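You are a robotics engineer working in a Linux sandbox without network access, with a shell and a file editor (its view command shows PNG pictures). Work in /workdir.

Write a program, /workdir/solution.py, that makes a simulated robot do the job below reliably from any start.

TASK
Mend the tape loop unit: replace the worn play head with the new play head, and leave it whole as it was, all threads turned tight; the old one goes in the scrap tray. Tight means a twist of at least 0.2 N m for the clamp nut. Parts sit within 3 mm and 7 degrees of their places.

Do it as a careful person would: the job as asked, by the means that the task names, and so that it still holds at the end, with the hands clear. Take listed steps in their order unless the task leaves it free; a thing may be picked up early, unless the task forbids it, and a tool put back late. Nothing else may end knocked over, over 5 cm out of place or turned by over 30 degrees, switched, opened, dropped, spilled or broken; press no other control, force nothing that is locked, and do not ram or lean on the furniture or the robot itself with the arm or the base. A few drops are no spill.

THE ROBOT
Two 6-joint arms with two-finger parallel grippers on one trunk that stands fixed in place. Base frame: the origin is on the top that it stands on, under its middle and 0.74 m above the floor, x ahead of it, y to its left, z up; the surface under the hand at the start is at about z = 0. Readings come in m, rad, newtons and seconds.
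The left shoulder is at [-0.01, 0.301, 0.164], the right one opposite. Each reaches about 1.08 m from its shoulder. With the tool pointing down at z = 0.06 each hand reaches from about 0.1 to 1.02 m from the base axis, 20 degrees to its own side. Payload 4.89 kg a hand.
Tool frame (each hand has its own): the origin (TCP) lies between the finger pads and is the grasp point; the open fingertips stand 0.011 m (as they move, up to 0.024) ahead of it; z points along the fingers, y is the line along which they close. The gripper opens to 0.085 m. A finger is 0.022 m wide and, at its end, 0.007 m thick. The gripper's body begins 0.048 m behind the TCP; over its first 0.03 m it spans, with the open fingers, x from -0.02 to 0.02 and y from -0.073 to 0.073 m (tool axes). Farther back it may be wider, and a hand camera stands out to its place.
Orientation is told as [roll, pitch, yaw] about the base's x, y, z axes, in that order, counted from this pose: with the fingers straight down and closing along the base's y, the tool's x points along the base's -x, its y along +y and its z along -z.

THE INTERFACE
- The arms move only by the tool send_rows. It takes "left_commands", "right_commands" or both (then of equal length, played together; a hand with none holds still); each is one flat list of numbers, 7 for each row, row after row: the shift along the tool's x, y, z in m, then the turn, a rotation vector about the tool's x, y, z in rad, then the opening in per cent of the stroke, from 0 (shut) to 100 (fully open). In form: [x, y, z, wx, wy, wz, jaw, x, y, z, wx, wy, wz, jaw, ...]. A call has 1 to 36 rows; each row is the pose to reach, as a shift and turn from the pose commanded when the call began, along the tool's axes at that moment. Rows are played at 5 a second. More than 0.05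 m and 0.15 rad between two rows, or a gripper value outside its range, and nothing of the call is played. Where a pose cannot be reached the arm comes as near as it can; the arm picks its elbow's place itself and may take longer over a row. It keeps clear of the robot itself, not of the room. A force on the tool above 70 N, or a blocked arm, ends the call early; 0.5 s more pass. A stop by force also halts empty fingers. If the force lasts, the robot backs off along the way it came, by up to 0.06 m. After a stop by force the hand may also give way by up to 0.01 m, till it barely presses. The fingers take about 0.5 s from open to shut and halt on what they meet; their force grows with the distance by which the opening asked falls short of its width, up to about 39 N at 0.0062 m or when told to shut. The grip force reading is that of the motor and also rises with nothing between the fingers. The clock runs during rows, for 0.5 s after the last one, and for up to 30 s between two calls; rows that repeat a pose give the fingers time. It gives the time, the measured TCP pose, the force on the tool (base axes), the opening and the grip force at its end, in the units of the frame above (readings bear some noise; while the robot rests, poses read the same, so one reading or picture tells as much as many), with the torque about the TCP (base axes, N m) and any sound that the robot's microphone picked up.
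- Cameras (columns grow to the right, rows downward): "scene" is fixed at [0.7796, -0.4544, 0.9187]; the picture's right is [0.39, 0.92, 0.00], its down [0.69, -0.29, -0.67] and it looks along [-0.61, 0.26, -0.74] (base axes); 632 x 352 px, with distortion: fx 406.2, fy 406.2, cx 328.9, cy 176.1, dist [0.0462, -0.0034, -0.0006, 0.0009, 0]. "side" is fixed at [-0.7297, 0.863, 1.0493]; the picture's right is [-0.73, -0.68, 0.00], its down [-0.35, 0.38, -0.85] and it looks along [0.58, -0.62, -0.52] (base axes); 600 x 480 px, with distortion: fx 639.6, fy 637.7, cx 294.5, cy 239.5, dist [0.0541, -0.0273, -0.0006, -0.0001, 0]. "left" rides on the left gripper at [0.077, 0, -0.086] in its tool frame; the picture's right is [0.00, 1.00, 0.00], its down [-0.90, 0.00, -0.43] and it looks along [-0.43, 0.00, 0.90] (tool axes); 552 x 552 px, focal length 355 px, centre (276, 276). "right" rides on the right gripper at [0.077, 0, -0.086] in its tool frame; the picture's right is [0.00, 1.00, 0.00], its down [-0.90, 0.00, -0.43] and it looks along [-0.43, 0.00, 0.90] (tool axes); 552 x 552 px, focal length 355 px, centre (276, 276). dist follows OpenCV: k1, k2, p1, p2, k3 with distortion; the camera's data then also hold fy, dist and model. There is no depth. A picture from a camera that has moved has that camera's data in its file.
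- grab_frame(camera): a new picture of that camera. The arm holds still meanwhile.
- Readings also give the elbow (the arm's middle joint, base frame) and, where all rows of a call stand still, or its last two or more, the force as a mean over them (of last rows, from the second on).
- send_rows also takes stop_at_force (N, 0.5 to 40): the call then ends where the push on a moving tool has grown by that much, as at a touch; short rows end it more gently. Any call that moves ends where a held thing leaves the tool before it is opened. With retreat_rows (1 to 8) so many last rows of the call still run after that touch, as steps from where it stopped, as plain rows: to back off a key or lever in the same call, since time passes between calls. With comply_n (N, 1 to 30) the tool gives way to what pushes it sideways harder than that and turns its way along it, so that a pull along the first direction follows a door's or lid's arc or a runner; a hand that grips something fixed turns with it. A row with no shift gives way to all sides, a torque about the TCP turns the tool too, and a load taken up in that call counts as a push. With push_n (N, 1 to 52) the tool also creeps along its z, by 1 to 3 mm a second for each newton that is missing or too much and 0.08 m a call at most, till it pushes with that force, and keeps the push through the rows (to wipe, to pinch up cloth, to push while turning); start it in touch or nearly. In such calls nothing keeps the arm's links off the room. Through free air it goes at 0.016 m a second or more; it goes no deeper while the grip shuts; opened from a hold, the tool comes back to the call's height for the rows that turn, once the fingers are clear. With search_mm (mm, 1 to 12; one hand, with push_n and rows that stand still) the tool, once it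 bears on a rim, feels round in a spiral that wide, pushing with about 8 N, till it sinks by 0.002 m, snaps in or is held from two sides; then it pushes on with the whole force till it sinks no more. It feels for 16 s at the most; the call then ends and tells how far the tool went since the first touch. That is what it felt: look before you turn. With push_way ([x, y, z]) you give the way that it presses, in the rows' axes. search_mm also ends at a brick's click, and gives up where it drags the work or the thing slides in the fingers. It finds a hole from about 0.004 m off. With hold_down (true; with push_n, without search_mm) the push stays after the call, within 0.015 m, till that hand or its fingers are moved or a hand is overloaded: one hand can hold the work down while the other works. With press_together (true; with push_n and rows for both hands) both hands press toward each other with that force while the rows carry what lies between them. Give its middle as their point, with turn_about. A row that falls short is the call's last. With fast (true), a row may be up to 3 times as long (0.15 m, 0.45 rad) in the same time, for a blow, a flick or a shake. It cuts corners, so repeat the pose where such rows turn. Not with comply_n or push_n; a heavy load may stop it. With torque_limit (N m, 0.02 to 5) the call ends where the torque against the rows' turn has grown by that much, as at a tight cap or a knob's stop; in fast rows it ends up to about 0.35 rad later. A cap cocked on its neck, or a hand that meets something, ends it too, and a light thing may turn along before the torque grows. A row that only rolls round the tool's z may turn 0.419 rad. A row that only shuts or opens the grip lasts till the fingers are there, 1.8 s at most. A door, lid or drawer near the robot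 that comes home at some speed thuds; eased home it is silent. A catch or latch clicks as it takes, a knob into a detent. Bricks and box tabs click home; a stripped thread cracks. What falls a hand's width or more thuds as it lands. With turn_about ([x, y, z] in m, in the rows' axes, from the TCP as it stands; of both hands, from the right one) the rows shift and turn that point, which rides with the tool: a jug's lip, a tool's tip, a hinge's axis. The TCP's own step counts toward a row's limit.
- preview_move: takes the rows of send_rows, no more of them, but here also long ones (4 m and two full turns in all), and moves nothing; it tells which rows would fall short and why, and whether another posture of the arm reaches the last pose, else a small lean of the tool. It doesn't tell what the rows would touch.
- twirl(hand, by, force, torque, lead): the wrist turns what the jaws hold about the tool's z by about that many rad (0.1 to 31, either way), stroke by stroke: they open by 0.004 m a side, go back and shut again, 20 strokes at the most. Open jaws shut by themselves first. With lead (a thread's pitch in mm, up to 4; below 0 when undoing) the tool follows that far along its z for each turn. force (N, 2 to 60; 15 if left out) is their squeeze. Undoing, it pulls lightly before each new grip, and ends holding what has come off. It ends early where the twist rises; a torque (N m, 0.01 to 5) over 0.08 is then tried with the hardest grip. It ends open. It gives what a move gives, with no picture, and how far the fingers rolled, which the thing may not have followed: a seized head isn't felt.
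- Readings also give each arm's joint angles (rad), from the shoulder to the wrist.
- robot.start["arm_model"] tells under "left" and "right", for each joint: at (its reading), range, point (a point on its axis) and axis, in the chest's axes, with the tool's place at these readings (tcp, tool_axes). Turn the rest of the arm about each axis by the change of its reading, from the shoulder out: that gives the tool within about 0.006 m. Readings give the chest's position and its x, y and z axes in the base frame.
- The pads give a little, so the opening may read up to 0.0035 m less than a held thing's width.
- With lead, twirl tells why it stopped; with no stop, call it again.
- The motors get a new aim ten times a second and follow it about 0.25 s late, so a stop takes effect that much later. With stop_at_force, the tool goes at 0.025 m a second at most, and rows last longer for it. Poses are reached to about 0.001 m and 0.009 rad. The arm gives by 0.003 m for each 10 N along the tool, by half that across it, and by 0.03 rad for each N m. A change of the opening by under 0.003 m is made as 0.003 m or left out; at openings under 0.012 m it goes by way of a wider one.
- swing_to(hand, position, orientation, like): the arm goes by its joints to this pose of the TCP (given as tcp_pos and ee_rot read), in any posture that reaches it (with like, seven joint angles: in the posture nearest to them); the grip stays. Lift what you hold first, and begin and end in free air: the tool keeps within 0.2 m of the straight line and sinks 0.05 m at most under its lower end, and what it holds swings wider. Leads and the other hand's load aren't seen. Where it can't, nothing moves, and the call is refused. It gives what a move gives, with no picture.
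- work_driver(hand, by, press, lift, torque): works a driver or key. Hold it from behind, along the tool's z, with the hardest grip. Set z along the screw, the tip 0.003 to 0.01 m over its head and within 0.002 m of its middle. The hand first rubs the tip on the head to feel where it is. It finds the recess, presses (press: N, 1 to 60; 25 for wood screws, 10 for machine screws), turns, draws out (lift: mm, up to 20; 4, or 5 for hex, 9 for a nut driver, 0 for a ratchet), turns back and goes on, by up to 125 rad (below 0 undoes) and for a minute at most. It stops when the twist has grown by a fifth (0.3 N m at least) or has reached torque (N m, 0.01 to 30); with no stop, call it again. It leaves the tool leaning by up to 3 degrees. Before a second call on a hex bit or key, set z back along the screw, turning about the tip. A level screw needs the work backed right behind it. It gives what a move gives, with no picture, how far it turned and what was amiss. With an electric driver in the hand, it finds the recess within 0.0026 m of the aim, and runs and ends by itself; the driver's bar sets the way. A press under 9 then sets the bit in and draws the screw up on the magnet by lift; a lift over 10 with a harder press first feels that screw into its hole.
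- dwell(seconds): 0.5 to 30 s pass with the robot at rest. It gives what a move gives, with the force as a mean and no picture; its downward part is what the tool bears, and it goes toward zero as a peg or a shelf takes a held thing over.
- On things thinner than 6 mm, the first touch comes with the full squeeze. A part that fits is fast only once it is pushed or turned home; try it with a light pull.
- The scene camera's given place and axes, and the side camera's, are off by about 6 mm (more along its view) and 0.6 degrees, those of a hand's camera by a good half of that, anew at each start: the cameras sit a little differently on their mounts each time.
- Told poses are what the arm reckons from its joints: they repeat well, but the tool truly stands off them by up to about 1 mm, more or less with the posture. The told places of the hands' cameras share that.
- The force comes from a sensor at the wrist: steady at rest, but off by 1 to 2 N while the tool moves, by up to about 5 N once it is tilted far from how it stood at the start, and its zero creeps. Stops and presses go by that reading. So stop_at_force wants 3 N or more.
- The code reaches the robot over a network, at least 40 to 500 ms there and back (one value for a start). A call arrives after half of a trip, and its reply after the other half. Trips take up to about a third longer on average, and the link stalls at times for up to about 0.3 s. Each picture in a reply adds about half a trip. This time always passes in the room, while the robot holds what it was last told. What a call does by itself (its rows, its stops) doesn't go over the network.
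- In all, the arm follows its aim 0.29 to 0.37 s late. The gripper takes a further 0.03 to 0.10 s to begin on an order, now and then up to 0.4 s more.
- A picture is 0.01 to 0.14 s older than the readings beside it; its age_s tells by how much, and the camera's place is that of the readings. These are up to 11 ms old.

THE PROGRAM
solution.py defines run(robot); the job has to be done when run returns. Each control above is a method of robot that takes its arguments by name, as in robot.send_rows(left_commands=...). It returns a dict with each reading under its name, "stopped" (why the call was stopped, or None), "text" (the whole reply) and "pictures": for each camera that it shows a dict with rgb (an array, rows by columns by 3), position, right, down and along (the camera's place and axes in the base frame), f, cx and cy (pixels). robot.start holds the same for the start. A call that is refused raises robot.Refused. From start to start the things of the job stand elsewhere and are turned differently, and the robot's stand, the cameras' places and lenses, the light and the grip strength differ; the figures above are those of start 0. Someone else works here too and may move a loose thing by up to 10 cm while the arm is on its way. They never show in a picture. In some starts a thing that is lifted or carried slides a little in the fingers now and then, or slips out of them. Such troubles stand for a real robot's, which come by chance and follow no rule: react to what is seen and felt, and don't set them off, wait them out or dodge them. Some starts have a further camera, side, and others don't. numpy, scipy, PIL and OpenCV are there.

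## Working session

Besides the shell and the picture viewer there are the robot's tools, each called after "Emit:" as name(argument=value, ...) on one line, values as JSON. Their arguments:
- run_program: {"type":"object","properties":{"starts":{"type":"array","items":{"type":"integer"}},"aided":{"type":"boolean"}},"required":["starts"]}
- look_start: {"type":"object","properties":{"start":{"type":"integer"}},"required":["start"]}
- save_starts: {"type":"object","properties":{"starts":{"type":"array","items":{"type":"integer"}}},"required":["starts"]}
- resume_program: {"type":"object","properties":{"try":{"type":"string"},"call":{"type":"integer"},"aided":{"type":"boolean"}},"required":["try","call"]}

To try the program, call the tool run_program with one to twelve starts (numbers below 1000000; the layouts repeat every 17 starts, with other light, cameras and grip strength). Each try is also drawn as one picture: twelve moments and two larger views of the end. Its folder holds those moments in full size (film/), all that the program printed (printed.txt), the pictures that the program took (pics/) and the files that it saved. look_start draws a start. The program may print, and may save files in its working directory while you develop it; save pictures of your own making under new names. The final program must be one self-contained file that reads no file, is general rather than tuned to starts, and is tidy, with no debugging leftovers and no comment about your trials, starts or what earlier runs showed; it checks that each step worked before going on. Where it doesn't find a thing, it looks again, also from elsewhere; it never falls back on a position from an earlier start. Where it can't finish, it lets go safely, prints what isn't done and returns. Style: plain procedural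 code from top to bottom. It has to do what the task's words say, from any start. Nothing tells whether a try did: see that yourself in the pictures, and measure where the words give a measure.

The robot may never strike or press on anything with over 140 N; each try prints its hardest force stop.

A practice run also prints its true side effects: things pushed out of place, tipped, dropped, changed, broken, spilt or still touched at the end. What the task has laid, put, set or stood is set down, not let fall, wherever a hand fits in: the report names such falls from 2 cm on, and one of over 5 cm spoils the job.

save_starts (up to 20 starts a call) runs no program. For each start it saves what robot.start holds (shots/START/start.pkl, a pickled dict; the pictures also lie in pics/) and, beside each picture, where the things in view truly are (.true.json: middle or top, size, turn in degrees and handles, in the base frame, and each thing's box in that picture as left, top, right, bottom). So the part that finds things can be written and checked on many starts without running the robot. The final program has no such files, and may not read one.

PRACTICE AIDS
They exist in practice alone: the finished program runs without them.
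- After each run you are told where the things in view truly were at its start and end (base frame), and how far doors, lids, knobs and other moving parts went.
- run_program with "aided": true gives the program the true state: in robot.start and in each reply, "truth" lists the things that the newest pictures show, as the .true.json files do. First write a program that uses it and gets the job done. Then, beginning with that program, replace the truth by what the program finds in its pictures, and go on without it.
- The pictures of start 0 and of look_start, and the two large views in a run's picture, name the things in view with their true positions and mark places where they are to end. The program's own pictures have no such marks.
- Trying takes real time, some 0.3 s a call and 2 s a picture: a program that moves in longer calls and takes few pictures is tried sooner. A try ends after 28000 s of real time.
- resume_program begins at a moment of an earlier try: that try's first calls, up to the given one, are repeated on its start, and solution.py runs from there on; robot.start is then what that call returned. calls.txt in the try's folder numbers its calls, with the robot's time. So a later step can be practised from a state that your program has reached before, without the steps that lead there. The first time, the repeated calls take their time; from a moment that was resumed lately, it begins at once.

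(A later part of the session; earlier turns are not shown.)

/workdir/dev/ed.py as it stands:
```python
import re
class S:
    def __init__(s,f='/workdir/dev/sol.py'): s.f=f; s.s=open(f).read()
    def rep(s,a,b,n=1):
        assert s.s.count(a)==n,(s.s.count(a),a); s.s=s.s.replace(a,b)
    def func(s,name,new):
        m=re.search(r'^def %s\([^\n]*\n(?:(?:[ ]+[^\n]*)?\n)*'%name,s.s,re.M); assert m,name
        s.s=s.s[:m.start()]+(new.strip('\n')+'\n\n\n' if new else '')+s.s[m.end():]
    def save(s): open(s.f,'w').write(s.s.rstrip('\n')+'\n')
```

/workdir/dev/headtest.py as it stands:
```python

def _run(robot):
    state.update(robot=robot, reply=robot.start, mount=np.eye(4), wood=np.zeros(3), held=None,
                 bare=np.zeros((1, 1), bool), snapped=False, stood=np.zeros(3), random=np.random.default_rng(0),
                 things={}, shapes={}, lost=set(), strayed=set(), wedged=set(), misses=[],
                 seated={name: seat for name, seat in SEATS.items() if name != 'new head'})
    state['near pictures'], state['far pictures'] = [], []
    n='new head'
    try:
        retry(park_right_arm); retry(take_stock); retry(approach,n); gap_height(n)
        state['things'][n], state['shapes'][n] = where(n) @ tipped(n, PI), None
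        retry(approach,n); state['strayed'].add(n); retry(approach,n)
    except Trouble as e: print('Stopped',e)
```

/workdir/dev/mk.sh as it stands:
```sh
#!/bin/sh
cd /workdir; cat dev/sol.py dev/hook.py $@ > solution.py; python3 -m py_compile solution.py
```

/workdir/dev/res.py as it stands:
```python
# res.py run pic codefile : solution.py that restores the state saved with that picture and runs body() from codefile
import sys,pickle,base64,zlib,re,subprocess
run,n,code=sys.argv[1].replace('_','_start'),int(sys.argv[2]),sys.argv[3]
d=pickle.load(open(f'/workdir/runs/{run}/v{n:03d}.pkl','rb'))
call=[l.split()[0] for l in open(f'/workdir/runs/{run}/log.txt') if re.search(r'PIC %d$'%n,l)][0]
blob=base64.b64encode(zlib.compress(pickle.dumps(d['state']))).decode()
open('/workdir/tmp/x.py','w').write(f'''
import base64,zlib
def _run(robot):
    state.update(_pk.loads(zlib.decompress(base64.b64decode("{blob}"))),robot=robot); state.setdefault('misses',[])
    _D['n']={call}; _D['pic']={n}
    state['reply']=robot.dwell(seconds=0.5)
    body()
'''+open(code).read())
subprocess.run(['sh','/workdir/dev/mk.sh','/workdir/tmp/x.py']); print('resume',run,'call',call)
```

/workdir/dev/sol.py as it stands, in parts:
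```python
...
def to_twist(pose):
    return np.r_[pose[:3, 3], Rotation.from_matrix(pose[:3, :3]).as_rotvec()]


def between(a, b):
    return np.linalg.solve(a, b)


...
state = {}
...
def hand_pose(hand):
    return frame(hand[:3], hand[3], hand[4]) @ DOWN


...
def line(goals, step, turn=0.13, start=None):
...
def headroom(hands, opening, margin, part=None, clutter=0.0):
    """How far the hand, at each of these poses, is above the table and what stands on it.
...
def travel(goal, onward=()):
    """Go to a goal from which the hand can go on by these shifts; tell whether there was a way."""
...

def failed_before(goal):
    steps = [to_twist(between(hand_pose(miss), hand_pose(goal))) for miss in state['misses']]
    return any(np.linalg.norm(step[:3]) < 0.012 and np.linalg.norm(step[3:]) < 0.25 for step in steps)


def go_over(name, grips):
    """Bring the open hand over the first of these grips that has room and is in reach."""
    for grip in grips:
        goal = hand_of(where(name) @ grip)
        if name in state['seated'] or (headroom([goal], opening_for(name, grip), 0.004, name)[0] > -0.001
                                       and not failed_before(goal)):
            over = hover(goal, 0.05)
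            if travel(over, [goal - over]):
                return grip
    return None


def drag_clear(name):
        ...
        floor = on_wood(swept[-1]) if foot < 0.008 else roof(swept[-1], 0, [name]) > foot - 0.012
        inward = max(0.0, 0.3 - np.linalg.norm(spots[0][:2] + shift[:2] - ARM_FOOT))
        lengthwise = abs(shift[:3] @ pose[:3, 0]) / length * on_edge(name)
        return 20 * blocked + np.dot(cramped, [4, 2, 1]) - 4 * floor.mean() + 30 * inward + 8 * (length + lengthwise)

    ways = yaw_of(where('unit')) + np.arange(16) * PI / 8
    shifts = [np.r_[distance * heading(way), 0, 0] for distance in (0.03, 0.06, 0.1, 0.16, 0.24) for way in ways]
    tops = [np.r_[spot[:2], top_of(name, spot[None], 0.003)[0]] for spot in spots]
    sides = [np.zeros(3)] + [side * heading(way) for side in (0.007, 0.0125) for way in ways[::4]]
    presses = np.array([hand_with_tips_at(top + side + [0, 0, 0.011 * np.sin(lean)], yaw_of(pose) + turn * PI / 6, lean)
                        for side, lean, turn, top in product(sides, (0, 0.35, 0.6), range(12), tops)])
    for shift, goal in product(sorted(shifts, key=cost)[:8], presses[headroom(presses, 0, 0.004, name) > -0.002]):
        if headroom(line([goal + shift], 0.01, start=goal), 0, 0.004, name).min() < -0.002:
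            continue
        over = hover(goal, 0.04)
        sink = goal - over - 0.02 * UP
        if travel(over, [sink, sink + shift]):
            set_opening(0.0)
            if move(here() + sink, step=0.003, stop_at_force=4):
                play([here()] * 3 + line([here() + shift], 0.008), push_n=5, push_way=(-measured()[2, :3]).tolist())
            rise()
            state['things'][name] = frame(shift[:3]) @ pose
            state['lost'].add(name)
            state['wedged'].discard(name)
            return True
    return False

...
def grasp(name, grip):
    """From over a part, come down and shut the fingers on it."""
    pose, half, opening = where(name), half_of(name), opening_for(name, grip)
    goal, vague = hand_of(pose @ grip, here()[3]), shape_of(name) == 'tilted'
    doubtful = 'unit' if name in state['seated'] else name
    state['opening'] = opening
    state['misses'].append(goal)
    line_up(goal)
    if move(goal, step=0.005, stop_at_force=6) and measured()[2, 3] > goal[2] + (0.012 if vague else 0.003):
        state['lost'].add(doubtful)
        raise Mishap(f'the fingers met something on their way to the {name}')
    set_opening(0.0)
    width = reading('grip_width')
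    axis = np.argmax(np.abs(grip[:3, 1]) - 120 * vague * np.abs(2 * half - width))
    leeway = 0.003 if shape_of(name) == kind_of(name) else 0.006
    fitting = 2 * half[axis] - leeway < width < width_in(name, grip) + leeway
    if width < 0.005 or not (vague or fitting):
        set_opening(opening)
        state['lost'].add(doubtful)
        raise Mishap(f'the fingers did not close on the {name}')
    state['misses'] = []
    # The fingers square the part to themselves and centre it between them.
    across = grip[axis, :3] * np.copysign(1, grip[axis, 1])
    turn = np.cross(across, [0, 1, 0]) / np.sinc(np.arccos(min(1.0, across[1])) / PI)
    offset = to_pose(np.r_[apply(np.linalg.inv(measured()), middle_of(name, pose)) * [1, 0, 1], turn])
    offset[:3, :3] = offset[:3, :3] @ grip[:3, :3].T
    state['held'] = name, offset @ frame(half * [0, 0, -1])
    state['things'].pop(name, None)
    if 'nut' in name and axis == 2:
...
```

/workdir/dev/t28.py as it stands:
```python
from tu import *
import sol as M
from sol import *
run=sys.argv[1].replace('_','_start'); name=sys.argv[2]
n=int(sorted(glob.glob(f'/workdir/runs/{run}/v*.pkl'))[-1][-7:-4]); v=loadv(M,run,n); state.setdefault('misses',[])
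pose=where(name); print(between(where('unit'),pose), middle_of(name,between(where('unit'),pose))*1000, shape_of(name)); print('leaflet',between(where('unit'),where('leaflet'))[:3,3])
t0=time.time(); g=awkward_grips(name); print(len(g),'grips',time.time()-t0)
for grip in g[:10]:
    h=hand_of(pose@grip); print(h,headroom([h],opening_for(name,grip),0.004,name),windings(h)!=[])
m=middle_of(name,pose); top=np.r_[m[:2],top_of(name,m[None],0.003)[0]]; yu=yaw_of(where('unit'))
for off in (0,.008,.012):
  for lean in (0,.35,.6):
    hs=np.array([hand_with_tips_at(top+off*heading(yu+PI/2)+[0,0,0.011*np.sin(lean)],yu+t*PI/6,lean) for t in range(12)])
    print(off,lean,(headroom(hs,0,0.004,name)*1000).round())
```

```bash
cd /workdir; r=$(ls -d runs/* | tail -1); echo $r; grep -E "OUTLINE|FIND|####|PROBE|push_n|MOVED|Error|release<|grasp<" $r/log.txt | cut -c1-170; cd dev; python3 res2.py 033_10 0 "retry(remove,'cover'); retry(approach,'cover')"
```

```text
runs/037_start8
   OUTLINE right nut r 0.2 q 1.26 [257.0, -0.0, 14.0] tilt 74 ERR [-1.0, 2.0, 1.0] tilt 90 3.8s
   FIND right nut r 0.019 q 0.09 nut [249.0, 13.0, 72.0] 92.9 ERR [-9.0, 15.0] 4.9 tilt 90 0.1s
582 t1120 drag_clear<approach 11 {'push_n': 5, 'push_way': [-0.3419582634502767, -0.0, 0.9397151409113674]} [318.4, -48.1, 33.5] [0.35, -0.47] F [-0.3, 0.1, -0.4] T 0.0 w
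   OUTLINE right nut r 0.2 q 1.36 [257.0, -2.0, 14.0] tilt 73 ERR [-1.0, 1.0, 1.0] tilt 90 3.5s
   FIND right nut r 0.019 q 0.09 nut [241.3, 1.2, 81.5] 96.5 ERR [-16.7, 4.2] 8.5 tilt 90 0.1s
621 t1195 drag_clear<approach 11 {'push_n': 5, 'push_way': [-0.34383700856284716, 0.0018780574387826654, 0.9390274673526912]} [314.8, -53.2, 36.6] [0.35, -0.93] F [-1.0, 
   OUTLINE right nut r 0.2 q 1.30 [257.0, -2.0, 13.0] tilt 73 ERR [-1.0, 1.0, 0.0] tilt 90 4.1s
   FIND right nut r 0.019 q 0.08 nut [245.4, 14.6, 72.0] 93.3 ERR [-12.6, 17.6] 5.3 tilt 90 0.0s
660 t1273 drag_clear<approach 11 {'push_n': 5, 'push_way': [-0.34383700856284716, 0.0018780574387826238, 0.9390274673526909]} [318.8, -49.7, 33.9] [0.35, -0.47] F [-0.6, 
   OUTLINE right nut r 0.2 q 1.29 [257.0, -2.0, 14.0] tilt 73 ERR [-1.0, 1.0, 1.0] tilt 90 3.8s
   FIND right nut r 0.019 q 0.12 nut [241.3, 6.2, 81.5] 91.8 ERR [-16.7, 9.2] 3.8 tilt 90 0.1s
699 t1350 drag_clear<approach 11 {'push_n': 5, 'push_way': [-0.34665254510807114, -0.0, 0.9379936103034479]} [318.4, -50.3, 34.1] [0.35, -0.49] F [-0.8, -0.5, -0.2] T -0.
   OUTLINE right nut r 0.2 q 1.32 [258.0, -4.0, 12.0] tilt 73 ERR [0.0, 1.0, -1.0] tilt 90 4.0s
   FIND right nut r 0.019 q 0.07 nut [245.2, 1.4, 72.0] 94.8 ERR [-12.8, 6.4] 6.8 tilt 90 0.0s
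738 t1426 drag_clear<approach 11 {'push_n': 5, 'push_way': [-0.34383700856284716, 0.0018780574387826376, 0.9390274673526912]} [318.8, -52.0, 33.3] [0.35, -0.44] F [-0.5, 
   OUTLINE right nut r 0.2 q 1.26 [257.0, -2.0, 14.0] tilt 73 ERR [-1.0, 1.0, 2.0] tilt 90 4.1s
   FIND right nut r 0.019 q 0.09 nut [243.0, -5.5, 81.5] 93.9 ERR [-15.0, -2.5] 5.9 tilt 90 0.1s
777 t1502 drag_clear<approach 11 {'push_n': 5, 'push_way': [-0.3457143783278419, -0.0, 0.9383397937940147]} [318.5, -49.5, 34.5] [0.35, -0.46] F [-0.6, 0.2, 0.3] T -0.01 
   OUTLINE right nut r 0.2 q 1.37 [258.0, -2.0, 13.0] tilt 74 ERR [-0.0, 1.0, 0.0] tilt 90 4.1s
   FIND right nut r 0.019 q 0.09 nut [257.4, -8.5, 0.0] 95.3 ERR [-0.6, -5.5] 7.3 tilt 90 0.1s
816 t1578 drag_clear<approach 11 {'push_n': 5, 'push_way': [-0.34007815050510826, -0.0, 0.9403971775526685]} [315.4, -52.8, 35.8] [0.35, -0.95] F [-1.1, -0.6, 0.0] T -0.0
   OUTLINE right nut r 0.2 q 1.30 [257.0, -2.0, 14.0] tilt 74 ERR [-1.0, 1.0, 1.0] tilt 90 3.5s
   FIND right nut r 0.019 q 0.10 nut [248.8, 12.8, 72.0] 93.6 ERR [-9.2, 15.8] 5.6 tilt 90 0.1s
855 t1655 drag_clear<approach 11 {'push_n': 5, 'push_way': [-0.33819667724779123, 0.0018821496504460022, 0.9410735704562352]} [317.8, -49.1, 34.7] [0.35, -0.46] F [-1.0, 
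   OUTLINE right nut r 0.2 q 1.23 [257.0, -3.0, 13.0] tilt 74 ERR [-1.0, 0.0, 1.0] tilt 90 3.4s
   FIND right nut r 0.019 q 0.09 nut [241.2, -8.4, 81.5] 95.3 ERR [-16.8, -5.4] 7.3 tilt 90 0.1s
894 t1730 drag_clear<approach 11 {'push_n': 5, 'push_way': [-0.34195826345027663, -0.0, 0.9397151409113674]} [315.7, -53.4, 36.6] [0.35, -0.96] F [-1.3, -0.8, -0.3] T -0.
   OUTLINE right nut r 0.2 q 1.34 [257.0, -2.0, 12.0] tilt 74 ERR [-1.0, 1.0, 0.0] tilt 90 4.0s
   FIND right nut r 0.019 q 0.08 nut [249.0, 12.1, 72.0] 97.1 ERR [-9.0, 15.1] 9.1 tilt 90 0.0s
933 t1807 drag_clear<approach 11 {'push_n': 5, 'push_way': [-0.34195826345027663, -0.0, 0.9397151409113674]} [318.8, -49.1, 34.2] [0.35, -0.4] F [-0.9, -0.2, 0.4] T -0.02
   OUTLINE right nut r 0.2 q 1.30 [258.0, -2.0, 13.0] tilt 76 ERR [-0.0, 1.0, 1.0] tilt 90 3.8s
   FIND right nut r 0.019 q 0.11 nut [258.8, -4.7, 0.0] 94.9 ERR [0.8, -1.7] 6.9 tilt 90 0.0s
972 t1883 drag_clear<approach 11 {'push_n': 5, 'push_way': [-0.3438370085628471, 0.0018780574387826376, 0.939027467352691]} [315.7, -53.2, 34.8] [0.35, -0.96] F [-1.5, -0
   OUTLINE right nut r 0.2 q 1.31 [258.0, -2.0, 12.0] tilt 72 ERR [-0.0, 1.0, 0.0] tilt 90 3.9s
   FIND right nut r 0.019 q 0.08 nut [243.8, -7.2, 72.0] 99.9 ERR [-14.2, -4.2] 11.9 tilt 90 0.0s
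1011 t1960 drag_clear<approach 11 {'push_n': 5, 'push_way': [-0.34195826345027663, 0.002819141194017827, 0.9397109121964049]} [316.7, -53.0, 34.3] [0.35, -0.88] F [-1.7, 
   OUTLINE right nut r 0.2 q 1.32 [258.0, -2.0, 14.0] tilt 75 ERR [-0.0, 1.0, 2.0] tilt 90 3.6s
   FIND right nut r 0.019 q 0.06 nut [243.9, -11.8, 72.0] 94.7 ERR [-14.1, -8.8] 6.7 tilt 90 0.0s
1050 t2037 drag_clear<approach 11 {'push_n': 5, 'push_way': [-0.3419582634502767, 0.0009397149842921837, 0.9397146710538362]} [316.5, -52.2, 35.7] [0.35, -0.97] F [-1.5, 
   OUTLINE right nut r 0.2 q 1.27 [257.0, -2.0, 13.0] tilt 76 ERR [-1.0, 1.0, 1.0] tilt 90 3.9s
   FIND right nut r 0.019 q 0.07 nut [246.0, 16.3, 72.0] 94.2 ERR [-12.0, 19.3] 6.2 tilt 90 0.0s
1089 t2114 drag_clear<approach 11 {'push_n': 5, 'push_way': [-0.3438370085628472, -0.0009390291889058849, 0.9390288758961225]} [318.7, -50.5, 33.4] [0.35, -0.45] F [-0.9,
   OUTLINE right nut r 0.2 q 1.37 [258.0, -5.0, 12.0] tilt 77 ERR [-0.0, 0.0, -1.0] tilt 90 3.7s
   FIND right nut r 0.019 q 0.08 nut [243.4, -10.9, 72.0] 91.0 ERR [-14.6, -5.9] 3.0 tilt 90 0.0s
   !!MOVED nut [[0.22, 0.151, 0.088], [0.258, -0.003, 0.012]] -> [0.279, -0.008, 0.007] 180
1128 t2189 drag_clear<approach 11 {'push_n': 5, 'push_way': [6.776263578034403e-21, 0.003999989333341866, 0.9999920000106666]} [311.4, -48.6, 39.1] [0.0, -3.13] F [-1.1, 
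   OUTLINE right nut r 0.2 q 3.10 [277.0, -7.0, 10.0] tilt 22 ERR [-2.0, 1.0, 3.0] tilt 180 3.4s
   FIND right nut r 0.019 q 0.67 nut [278.1, -7.1, 0.0] 40.9 ERR [-0.9, 0.9] -19.1 tilt 180 0.0s
   FIND right nut r 0.11 q 0.70 nut [277.3, -7.5, 0.0] 40.9 ERR [-1.7, 0.5] -19.1 tilt 180 0.0s
   PROBE nut True/t180
####  Stopped the hand cannot get at the right nut
resume 033_start10 call 69 cover
```

Emit:
resume_program(try="033_start10", call=69, aided=true)

```text
start 10: the program ran to its end; ended at 291 s after 88 calls; force stops 0; side effects: none; picture: runs/038_start10/film.png
truly, at the start (base frame, m): tape loop unit middle [0.206, 0.087, 0.066], turned -107.0 degrees; new play head middle [0.287, 0.427, 0.009], turned 105.0 degrees; head cover middle [0.194, 0.091, 0.105], turned -107.0 degrees; echo scrap top [0.263, -0.215, 0.004], turned -72.0 degrees; echo leaflet middle [0.506, 0.054, 0.133], turned -92.0 degrees; purple mini plug middle [0.549, 0.607, 0.014], turned -90.0 degrees; spare head pad middle [0.22, 0.403, 0.006], turned -86.0 degrees; purple mini lead middle [0.395, 0.607, 0.011]; red mini plug middle [0.549, 0.639, 0.014], turned -90.0 degrees; red mini lead middle [0.395, 0.639, 0.011]
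truly, at the end (base frame, m): tape loop unit middle [0.205, 0.087, 0.066], turned -107.0 degrees; new play head middle [0.38, 0.385, 0.015], turned 90.0 degrees; head shield middle [0.194, 0.091, 0.103], turned -107.0 degrees; clamp bar middle [0.194, 0.091, 0.113], turned -107.0 degrees; clamp nut middle [0.217, 0.165, 0.124], turned -107.0 degrees; clamp nut middle [0.171, 0.016, 0.124], turned -107.0 degrees; head cover middle [0.515, 0.399, 0.033], turned 90.0 degrees; echo scrap top [0.263, -0.215, 0.004], turned -72.0 degrees; purple mini plug middle [0.549, 0.607, 0.014], turned -90.0 degrees; purple mini lead middle [0.395, 0.607, 0.011]; red mini plug middle [0.549, 0.639, 0.014], turned -90.0 degrees; red mini lead middle [0.395, 0.639, 0.011]; left lead board middle [0.395, 0.655, 0.004], turned -90.0 degrees; spare head pad middle [0.22, 0.403, 0.006], turned -86.0 degrees; green mini lead middle [0.395, 0.671, 0.011]; orange mini lead middle [0.395, 0.703, 0.011]
```

```bash
cd /workdir; r=$(ls -d runs/* | tail -1); echo $r; grep -E "OUTLINE|FIND|####|PROBE|push_n|MOVED|Error|release<|grasp<" $r/log.txt | cut -c1-170
```

```text
runs/038_start10
   OUTLINE cover r 0.2 q 3.06 [274.0, 301.0, 67.0] tilt 74 ERR [2.0, -2.0, -1.0] tilt 90 4.5s
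   FIND cover r 0.049 q 0.29 cover on its side [305.7, 291.0, 26.0] -109.2 ERR [3.0, -1.3] 1.8 tilt 90 0.6s
107 t180 move<grasp<take 14 {'stop_at_force': 6} [274.8, 301.2, 102.3] [-0.0, -1.84] F [0.5, -0.3, 0.6] T 0.01 w 85.1  
108 t182 set_opening<grasp<take 1  [274.9, 301.3, 102.8] [-0.0, -1.84] F [-0.7, 0.0, 3.4] T 0.01 w 67.1  
115 t200 set_opening<release<lay_down 1  [363.7, 520.1, 58.7] [0.38, 0.0] F [-0.8, -0.2, 0.5] T -0.05 w 85.1  
   FIND cover r 0.13 q 0.91 cover on its side [348.8, 554.4, 26.0] -3.1 ERR [-0.9, -0.0] -0.1 tilt 90 1.1s
   FIND cover r 0.11 q 0.98 cover on its side [348.6, 554.2, 26.0] -3.0 ERR [-1.1, -0.3] -0.0 tilt 90 0.1s
127 t216 move<grasp<take 11 {'stop_at_force': 6} [365.5, 520.8, 46.9] [0.87, -0.05] F [-1.8, 0.3, 0.0] T -0.03 w 85.1  
128 t218 set_opening<grasp<take 1  [365.7, 520.8, 47.3] [0.87, -0.05] F [-1.6, 0.3, 0.0] T -0.02 w 64.8  
134 t236 set_opening<release<lay_down 1  [536.4, 400.6, 117.0] [-0.7, -3.14] F [-1.5, 0.4, 0.4] T 0.0 w 85.1  
139 t250 move<grasp<take 26 {'stop_at_force': 6} [514.9, 430.5, 114.2] [0.87, 1.57] F [0.4, -0.6, 0.4] T -0.01 w 82.4  
140 t252 set_opening<grasp<take 1  [514.9, 430.9, 114.6] [0.87, 1.57] F [0.5, -1.2, 4.5] T -0.07 w 52.4  
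147 t282 set_opening<release<lay_down 1  [515.1, 416.1, 63.5] [-0.7, -1.57] F [0.8, -0.8, 0.5] T -0.07 w 82.4  
   FIND cover r 0.11 q 1.00 cover [514.9, 399.3, 0.0] 89.6 ERR [-0.1, 0.3] -0.4 tilt 0 0.1s
   PROBE cover False/t0
   FIND cover r 0.11 q 1.00 cover [515.0, 399.3, 0.0] 89.6 ERR [0.0, 0.3] -0.4 tilt 0 0.1s
   FIND cover r 0.11 q 0.99 cover [515.0, 399.2, 0.0] 89.6 ERR [0.0, 0.2] -0.4 tilt 0 0.1s
```

```bash
cd /workdir/dev; cat > e34.py <<'E'
from ed import *
s=S()
s.rep("for side in (0.007, 0.0125)","for side in (0.007, 0.014)")
s.rep("""        if headroom(line([goal + shift], 0.01, start=goal), 0, 0.004, name).min() < -0.002:
""","""        if tried_before(goal) or headroom(line([goal + shift], 0.01, start=goal), 0, 0.004, name).min() < -0.002:
""")
s.rep("""        if travel(over, [sink, sink + shift]):
""","""        if travel(over, [sink, sink + shift]):
            state['tried'].append(goal)
""")
s.rep("""def failed_before(goal):
    steps = [to_twist(between(hand_pose(miss), hand_pose(goal))) for miss in state['misses']]
""",'''def tried_before(goal):
    """Whether the hand has been at about this pose since it last got hold of something."""
    steps = [to_twist(between(hand_pose(tried), hand_pose(goal))) for tried in state['tried']]
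''')
s.rep("not failed_before(goal)","not tried_before(goal)")
s.rep("state['misses'].append(goal)","state['tried'].append(goal)")
s.rep("state['misses'] = []","state['tried'] = []")
s.rep("misses=[],","tried=[],")
s.save()
E
python3 e34.py; sed -i "s/'misses'/'tried'/; s/misses=/tried=/" res.py res2.py headtest.py t28.py; python3 res2.py 033_8 4 "retry(approach,'right nut')"
```

```text
resume 033_start8 call 543 right nut
```

Emit:
resume_program(try="033_start8", call=543, aided=true)

```text
start 8: the program ran to its end; ended at 1686 s after 391 calls; force stops 0; side effects: none; picture: runs/039_start8/film.png
truly, at the start (base frame, m): tape loop unit middle [0.164, 0.074, 0.066], turned -92.0 degrees; new play head middle [0.212, 0.44, 0.015], turned -89.0 degrees; head cover middle [0.152, 0.075, 0.105], turned -92.0 degrees; echo scrap top [0.242, -0.183, 0.004], turned -97.0 degrees; echo leaflet middle [0.469, 0.064, 0.133], turned -74.0 degrees; purple mini plug middle [0.549, 0.607, 0.014], turned -90.0 degrees; spare head pad middle [0.23, 0.39, 0.006], turned -90.0 degrees; purple mini lead middle [0.395, 0.607, 0.011]; red mini plug middle [0.549, 0.639, 0.014], turned -90.0 degrees; red mini lead middle [0.395, 0.639, 0.011]; green mini plug middle [0.549, 0.671, 0.014], turned -90.0 degrees; left lead board middle [0.395, 0.655, 0.004], turned -90.0 degrees
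truly, at the end (base frame, m): tape loop unit middle [0.164, 0.074, 0.066], turned -92.0 degrees; head shield middle [0.151, 0.074, 0.103], turned 88.0 degrees; clamp bar middle [0.151, 0.074, 0.113], turned -92.0 degrees; clamp nut middle [0.22, 0.151, 0.088], turned -59.0 degrees; clamp nut middle [0.365, 0.355, 0.007], turned 103.0 degrees; head cover middle [0.481, 0.479, 0.033], turned -45.0 degrees; worn play head middle [0.242, -0.189, 0.019], turned -7.0 degrees; echo scrap top [0.242, -0.183, 0.004], turned -97.0 degrees; spare head pad middle [0.23, 0.39, 0.006], turned -90.0 degrees; purple mini lead middle [0.395, 0.607, 0.011]; purple mini plug middle [0.242, 0.607, 0.014], turned 90.0 degrees; red mini lead middle [0.395, 0.639, 0.011]; echo leaflet middle [0.469, 0.064, 0.133], turned -74.0 degrees; left lead board middle [0.395, 0.655, 0.004], turned -90.0 degrees; red mini plug middle [0.242, 0.639, 0.014], turned 90.0 degrees; purple mini plug middle [0.549, 0.607, 0.014], turned -90.0 degrees
```

```bash
cd /workdir; r=$(ls -d runs/* | tail -1); echo $r; grep -E "OUTLINE|####|PROBE|push_n|MOVED|Error|release<|grasp<" $r/log.txt | sed 's/{.*}//' | cut -c1-130 | head -30
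```

```text
runs/039_start8
   OUTLINE right nut r 0.2 q 1.23 [258.0, -2.0, 13.0] tilt 71 ERR [-0.0, 0.0, -0.0] tilt 90 4.2s
   !!MOVED nut [[0.22, 0.151, 0.088], [0.258, -0.003, 0.012]] -> [0.279, -0.01, 0.007] 180
582 t1120 drag_clear<approach 11  [312.8, -46.1, 38.4] [0.0, -3.13] F [-0.4, 0.9, -0.3] T 0.02 w 0.0  
   OUTLINE right nut r 0.2 q 3.09 [277.0, -10.0, 9.0] tilt 23 ERR [-2.0, -0.0, 2.0] tilt 180 4.1s
622 t1193 move<grasp<take 19  [282.4, -10.9, 28.7] [0.35, -0.27] F [-0.6, 0.3, -0.4] T 0.01 w 40.8  
623 t1195 set_opening<grasp<take 1  [282.4, -10.8, 28.7] [0.35, -0.27] F [-0.1, 0.5, -0.1] T 0.01 w 24.8  
631 t1218 set_opening<release<lay_down 1  [384.1, 373.6, 28.6] [0.35, 0.78] F [0.1, 1.5, -0.1] T 0.08 w 38.4  
   PROBE nut True/tNone
644 t1243 move<grasp<take 11  [387.4, 380.1, 41.0] [0.87, 0.79] F [1.0, 2.4, 0.7] T 0.1 w 40.8  stopped in row 10 (left hand): the
####  Trying again, as the fingers met something on their way to the right nut.
   PROBE nut True/tNone
678 t1279 move<grasp<take 11  [384.4, 382.3, 38.5] [0.87, 1.13] F [0.8, 2.6, 1.3] T 0.05 w 40.8  stopped in row 10 (left hand): th
####  Trying again, as the fingers met something on their way to the right nut.
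   PROBE nut True/tNone
712 t1315 move<grasp<take 10  [389.9, 376.8, 37.2] [0.86, 0.44] F [0.8, 1.9, 1.7] T 0.12 w 40.8  stopped in row 10 (left hand): th
####  Trying again, as the fingers met something on their way to the right nut.
   PROBE nut True/tNone
746 t1352 move<grasp<take 11  [374.4, 382.2, 26.2] [0.87, 2.01] F [0.5, 2.7, 1.0] T -0.12 w 41.3  
747 t1353 set_opening<grasp<take 1  [374.5, 382.3, 26.3] [0.87, 2.01] F [0.9, 2.8, 1.6] T -0.12 w 24.8  
   !!MOVED head cover [0.486, 0.475, 0.033] -45.0 0 -> [0.481, 0.478, 0.033] -45.0 0
   !!MOVED nut [[0.22, 0.151, 0.088], [0.635, 0.295, 0.013]] -> [0.63, 0.291, 0.012] 90
764 t1398 set_opening<release<lay_down 1  [649.1, 281.5, 25.6] [-0.69, 2.36] F [-1.2, -0.9, -0.2] T -0.13 w 38.7  
769 t1414 move<grasp<take 36  [623.3, 306.7, 85.4] [0.87, 2.37] F [0.4, 2.1, 0.7] T -0.14 w 40.8  
770 t1418 move<grasp<take 12  [623.5, 306.5, 29.7] [0.87, 2.37] F [-0.1, 2.0, 1.1] T -0.11 w 41.3  stopped in row 12 (left hand): 
####  Trying again, as the fingers met something on their way to the right nut.
   OUTLINE right nut r 0.2 q 0.92 [630.0, 292.0, 13.0] tilt 16 ERR [-0.0, 1.0, 1.0] tilt 90 3.0s
844 t1538 move<grasp<take 10  [636.2, 293.1, 28.0] [0.35, 0.18] F [-0.6, 0.2, 0.2] T 0.03 w 40.8  
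845 t1539 set_opening<grasp<take 1  [636.2, 293.1, 27.7] [0.35, 0.18] F [-0.5, 0.3, 0.4] T 0.03 w 13.1  
   !!MOVED nut [[0.22, 0.151, 0.088], [0.32, 0.413, 0.014]] -> [0.32, 0.429, 0.013] 90
853 t1563 set_opening<release<lay_down 1  [320.0, 425.7, 26.1] [0.62, 1.58] F [0.9, 2.2, 1.3] T -0.04 w 27.5  
```

```bash
cd /workdir; ls; ls dev; wc -l dev/sol.py dev/sol_030.py solution.py
```

```text
__pycache__
dev
pics
runs
shots
solution.py
start0
tmp
__pycache__
base.py
chg.py
chroma.py
cmp.py
drop.py
drop2.py
e1.py
e10.py
e11.py
e12.py
e13.py
e14.py
e15.py
e16.py
e17.py
e18.py
e19.py
e2.py
e20.py
e21.py
e22.py
e23.py
e24.py
e25.py
e26.py
e27.py
e28.py
e29.py
e3.py
e30.py
e31.py
e32.py
e33.py
e34.py
e4.py
e5.py
e6.py
e7.py
e8.py
e9.py
ed.py
endpics.py
headtest.py
hook.py
lg.sh
mk.sh
mont.py
p1.py
p2.py
pics.py
rec.sh
rect.py
res.py
res2.py
sh1.py
show.py
sil.py
slips.py
sol.py
sol_015.py
sol_021.py
sol_025.py
sol_027.py
sol_029.py
sol_030.py
sol_033.py
sol_new.py
sum.sh
t1.py
t10.py
t11.py
t12.py
t13.py
t14.py
t15.py
t16.py
t17.py
t18.py
t19.py
t2.py
t20.py
t21.py
t22.py
t23.py
t24.py
t25.py
t26.py
t27.py
t28.py
t3.py
t4.py
t5.py
t6.py
t7.py
t8.py
t9.py
tu.py
v0.py
zoom.py
   1613 dev/sol.py
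   1592 dev/sol_030.py
   1714 solution.py
   4919 total
```

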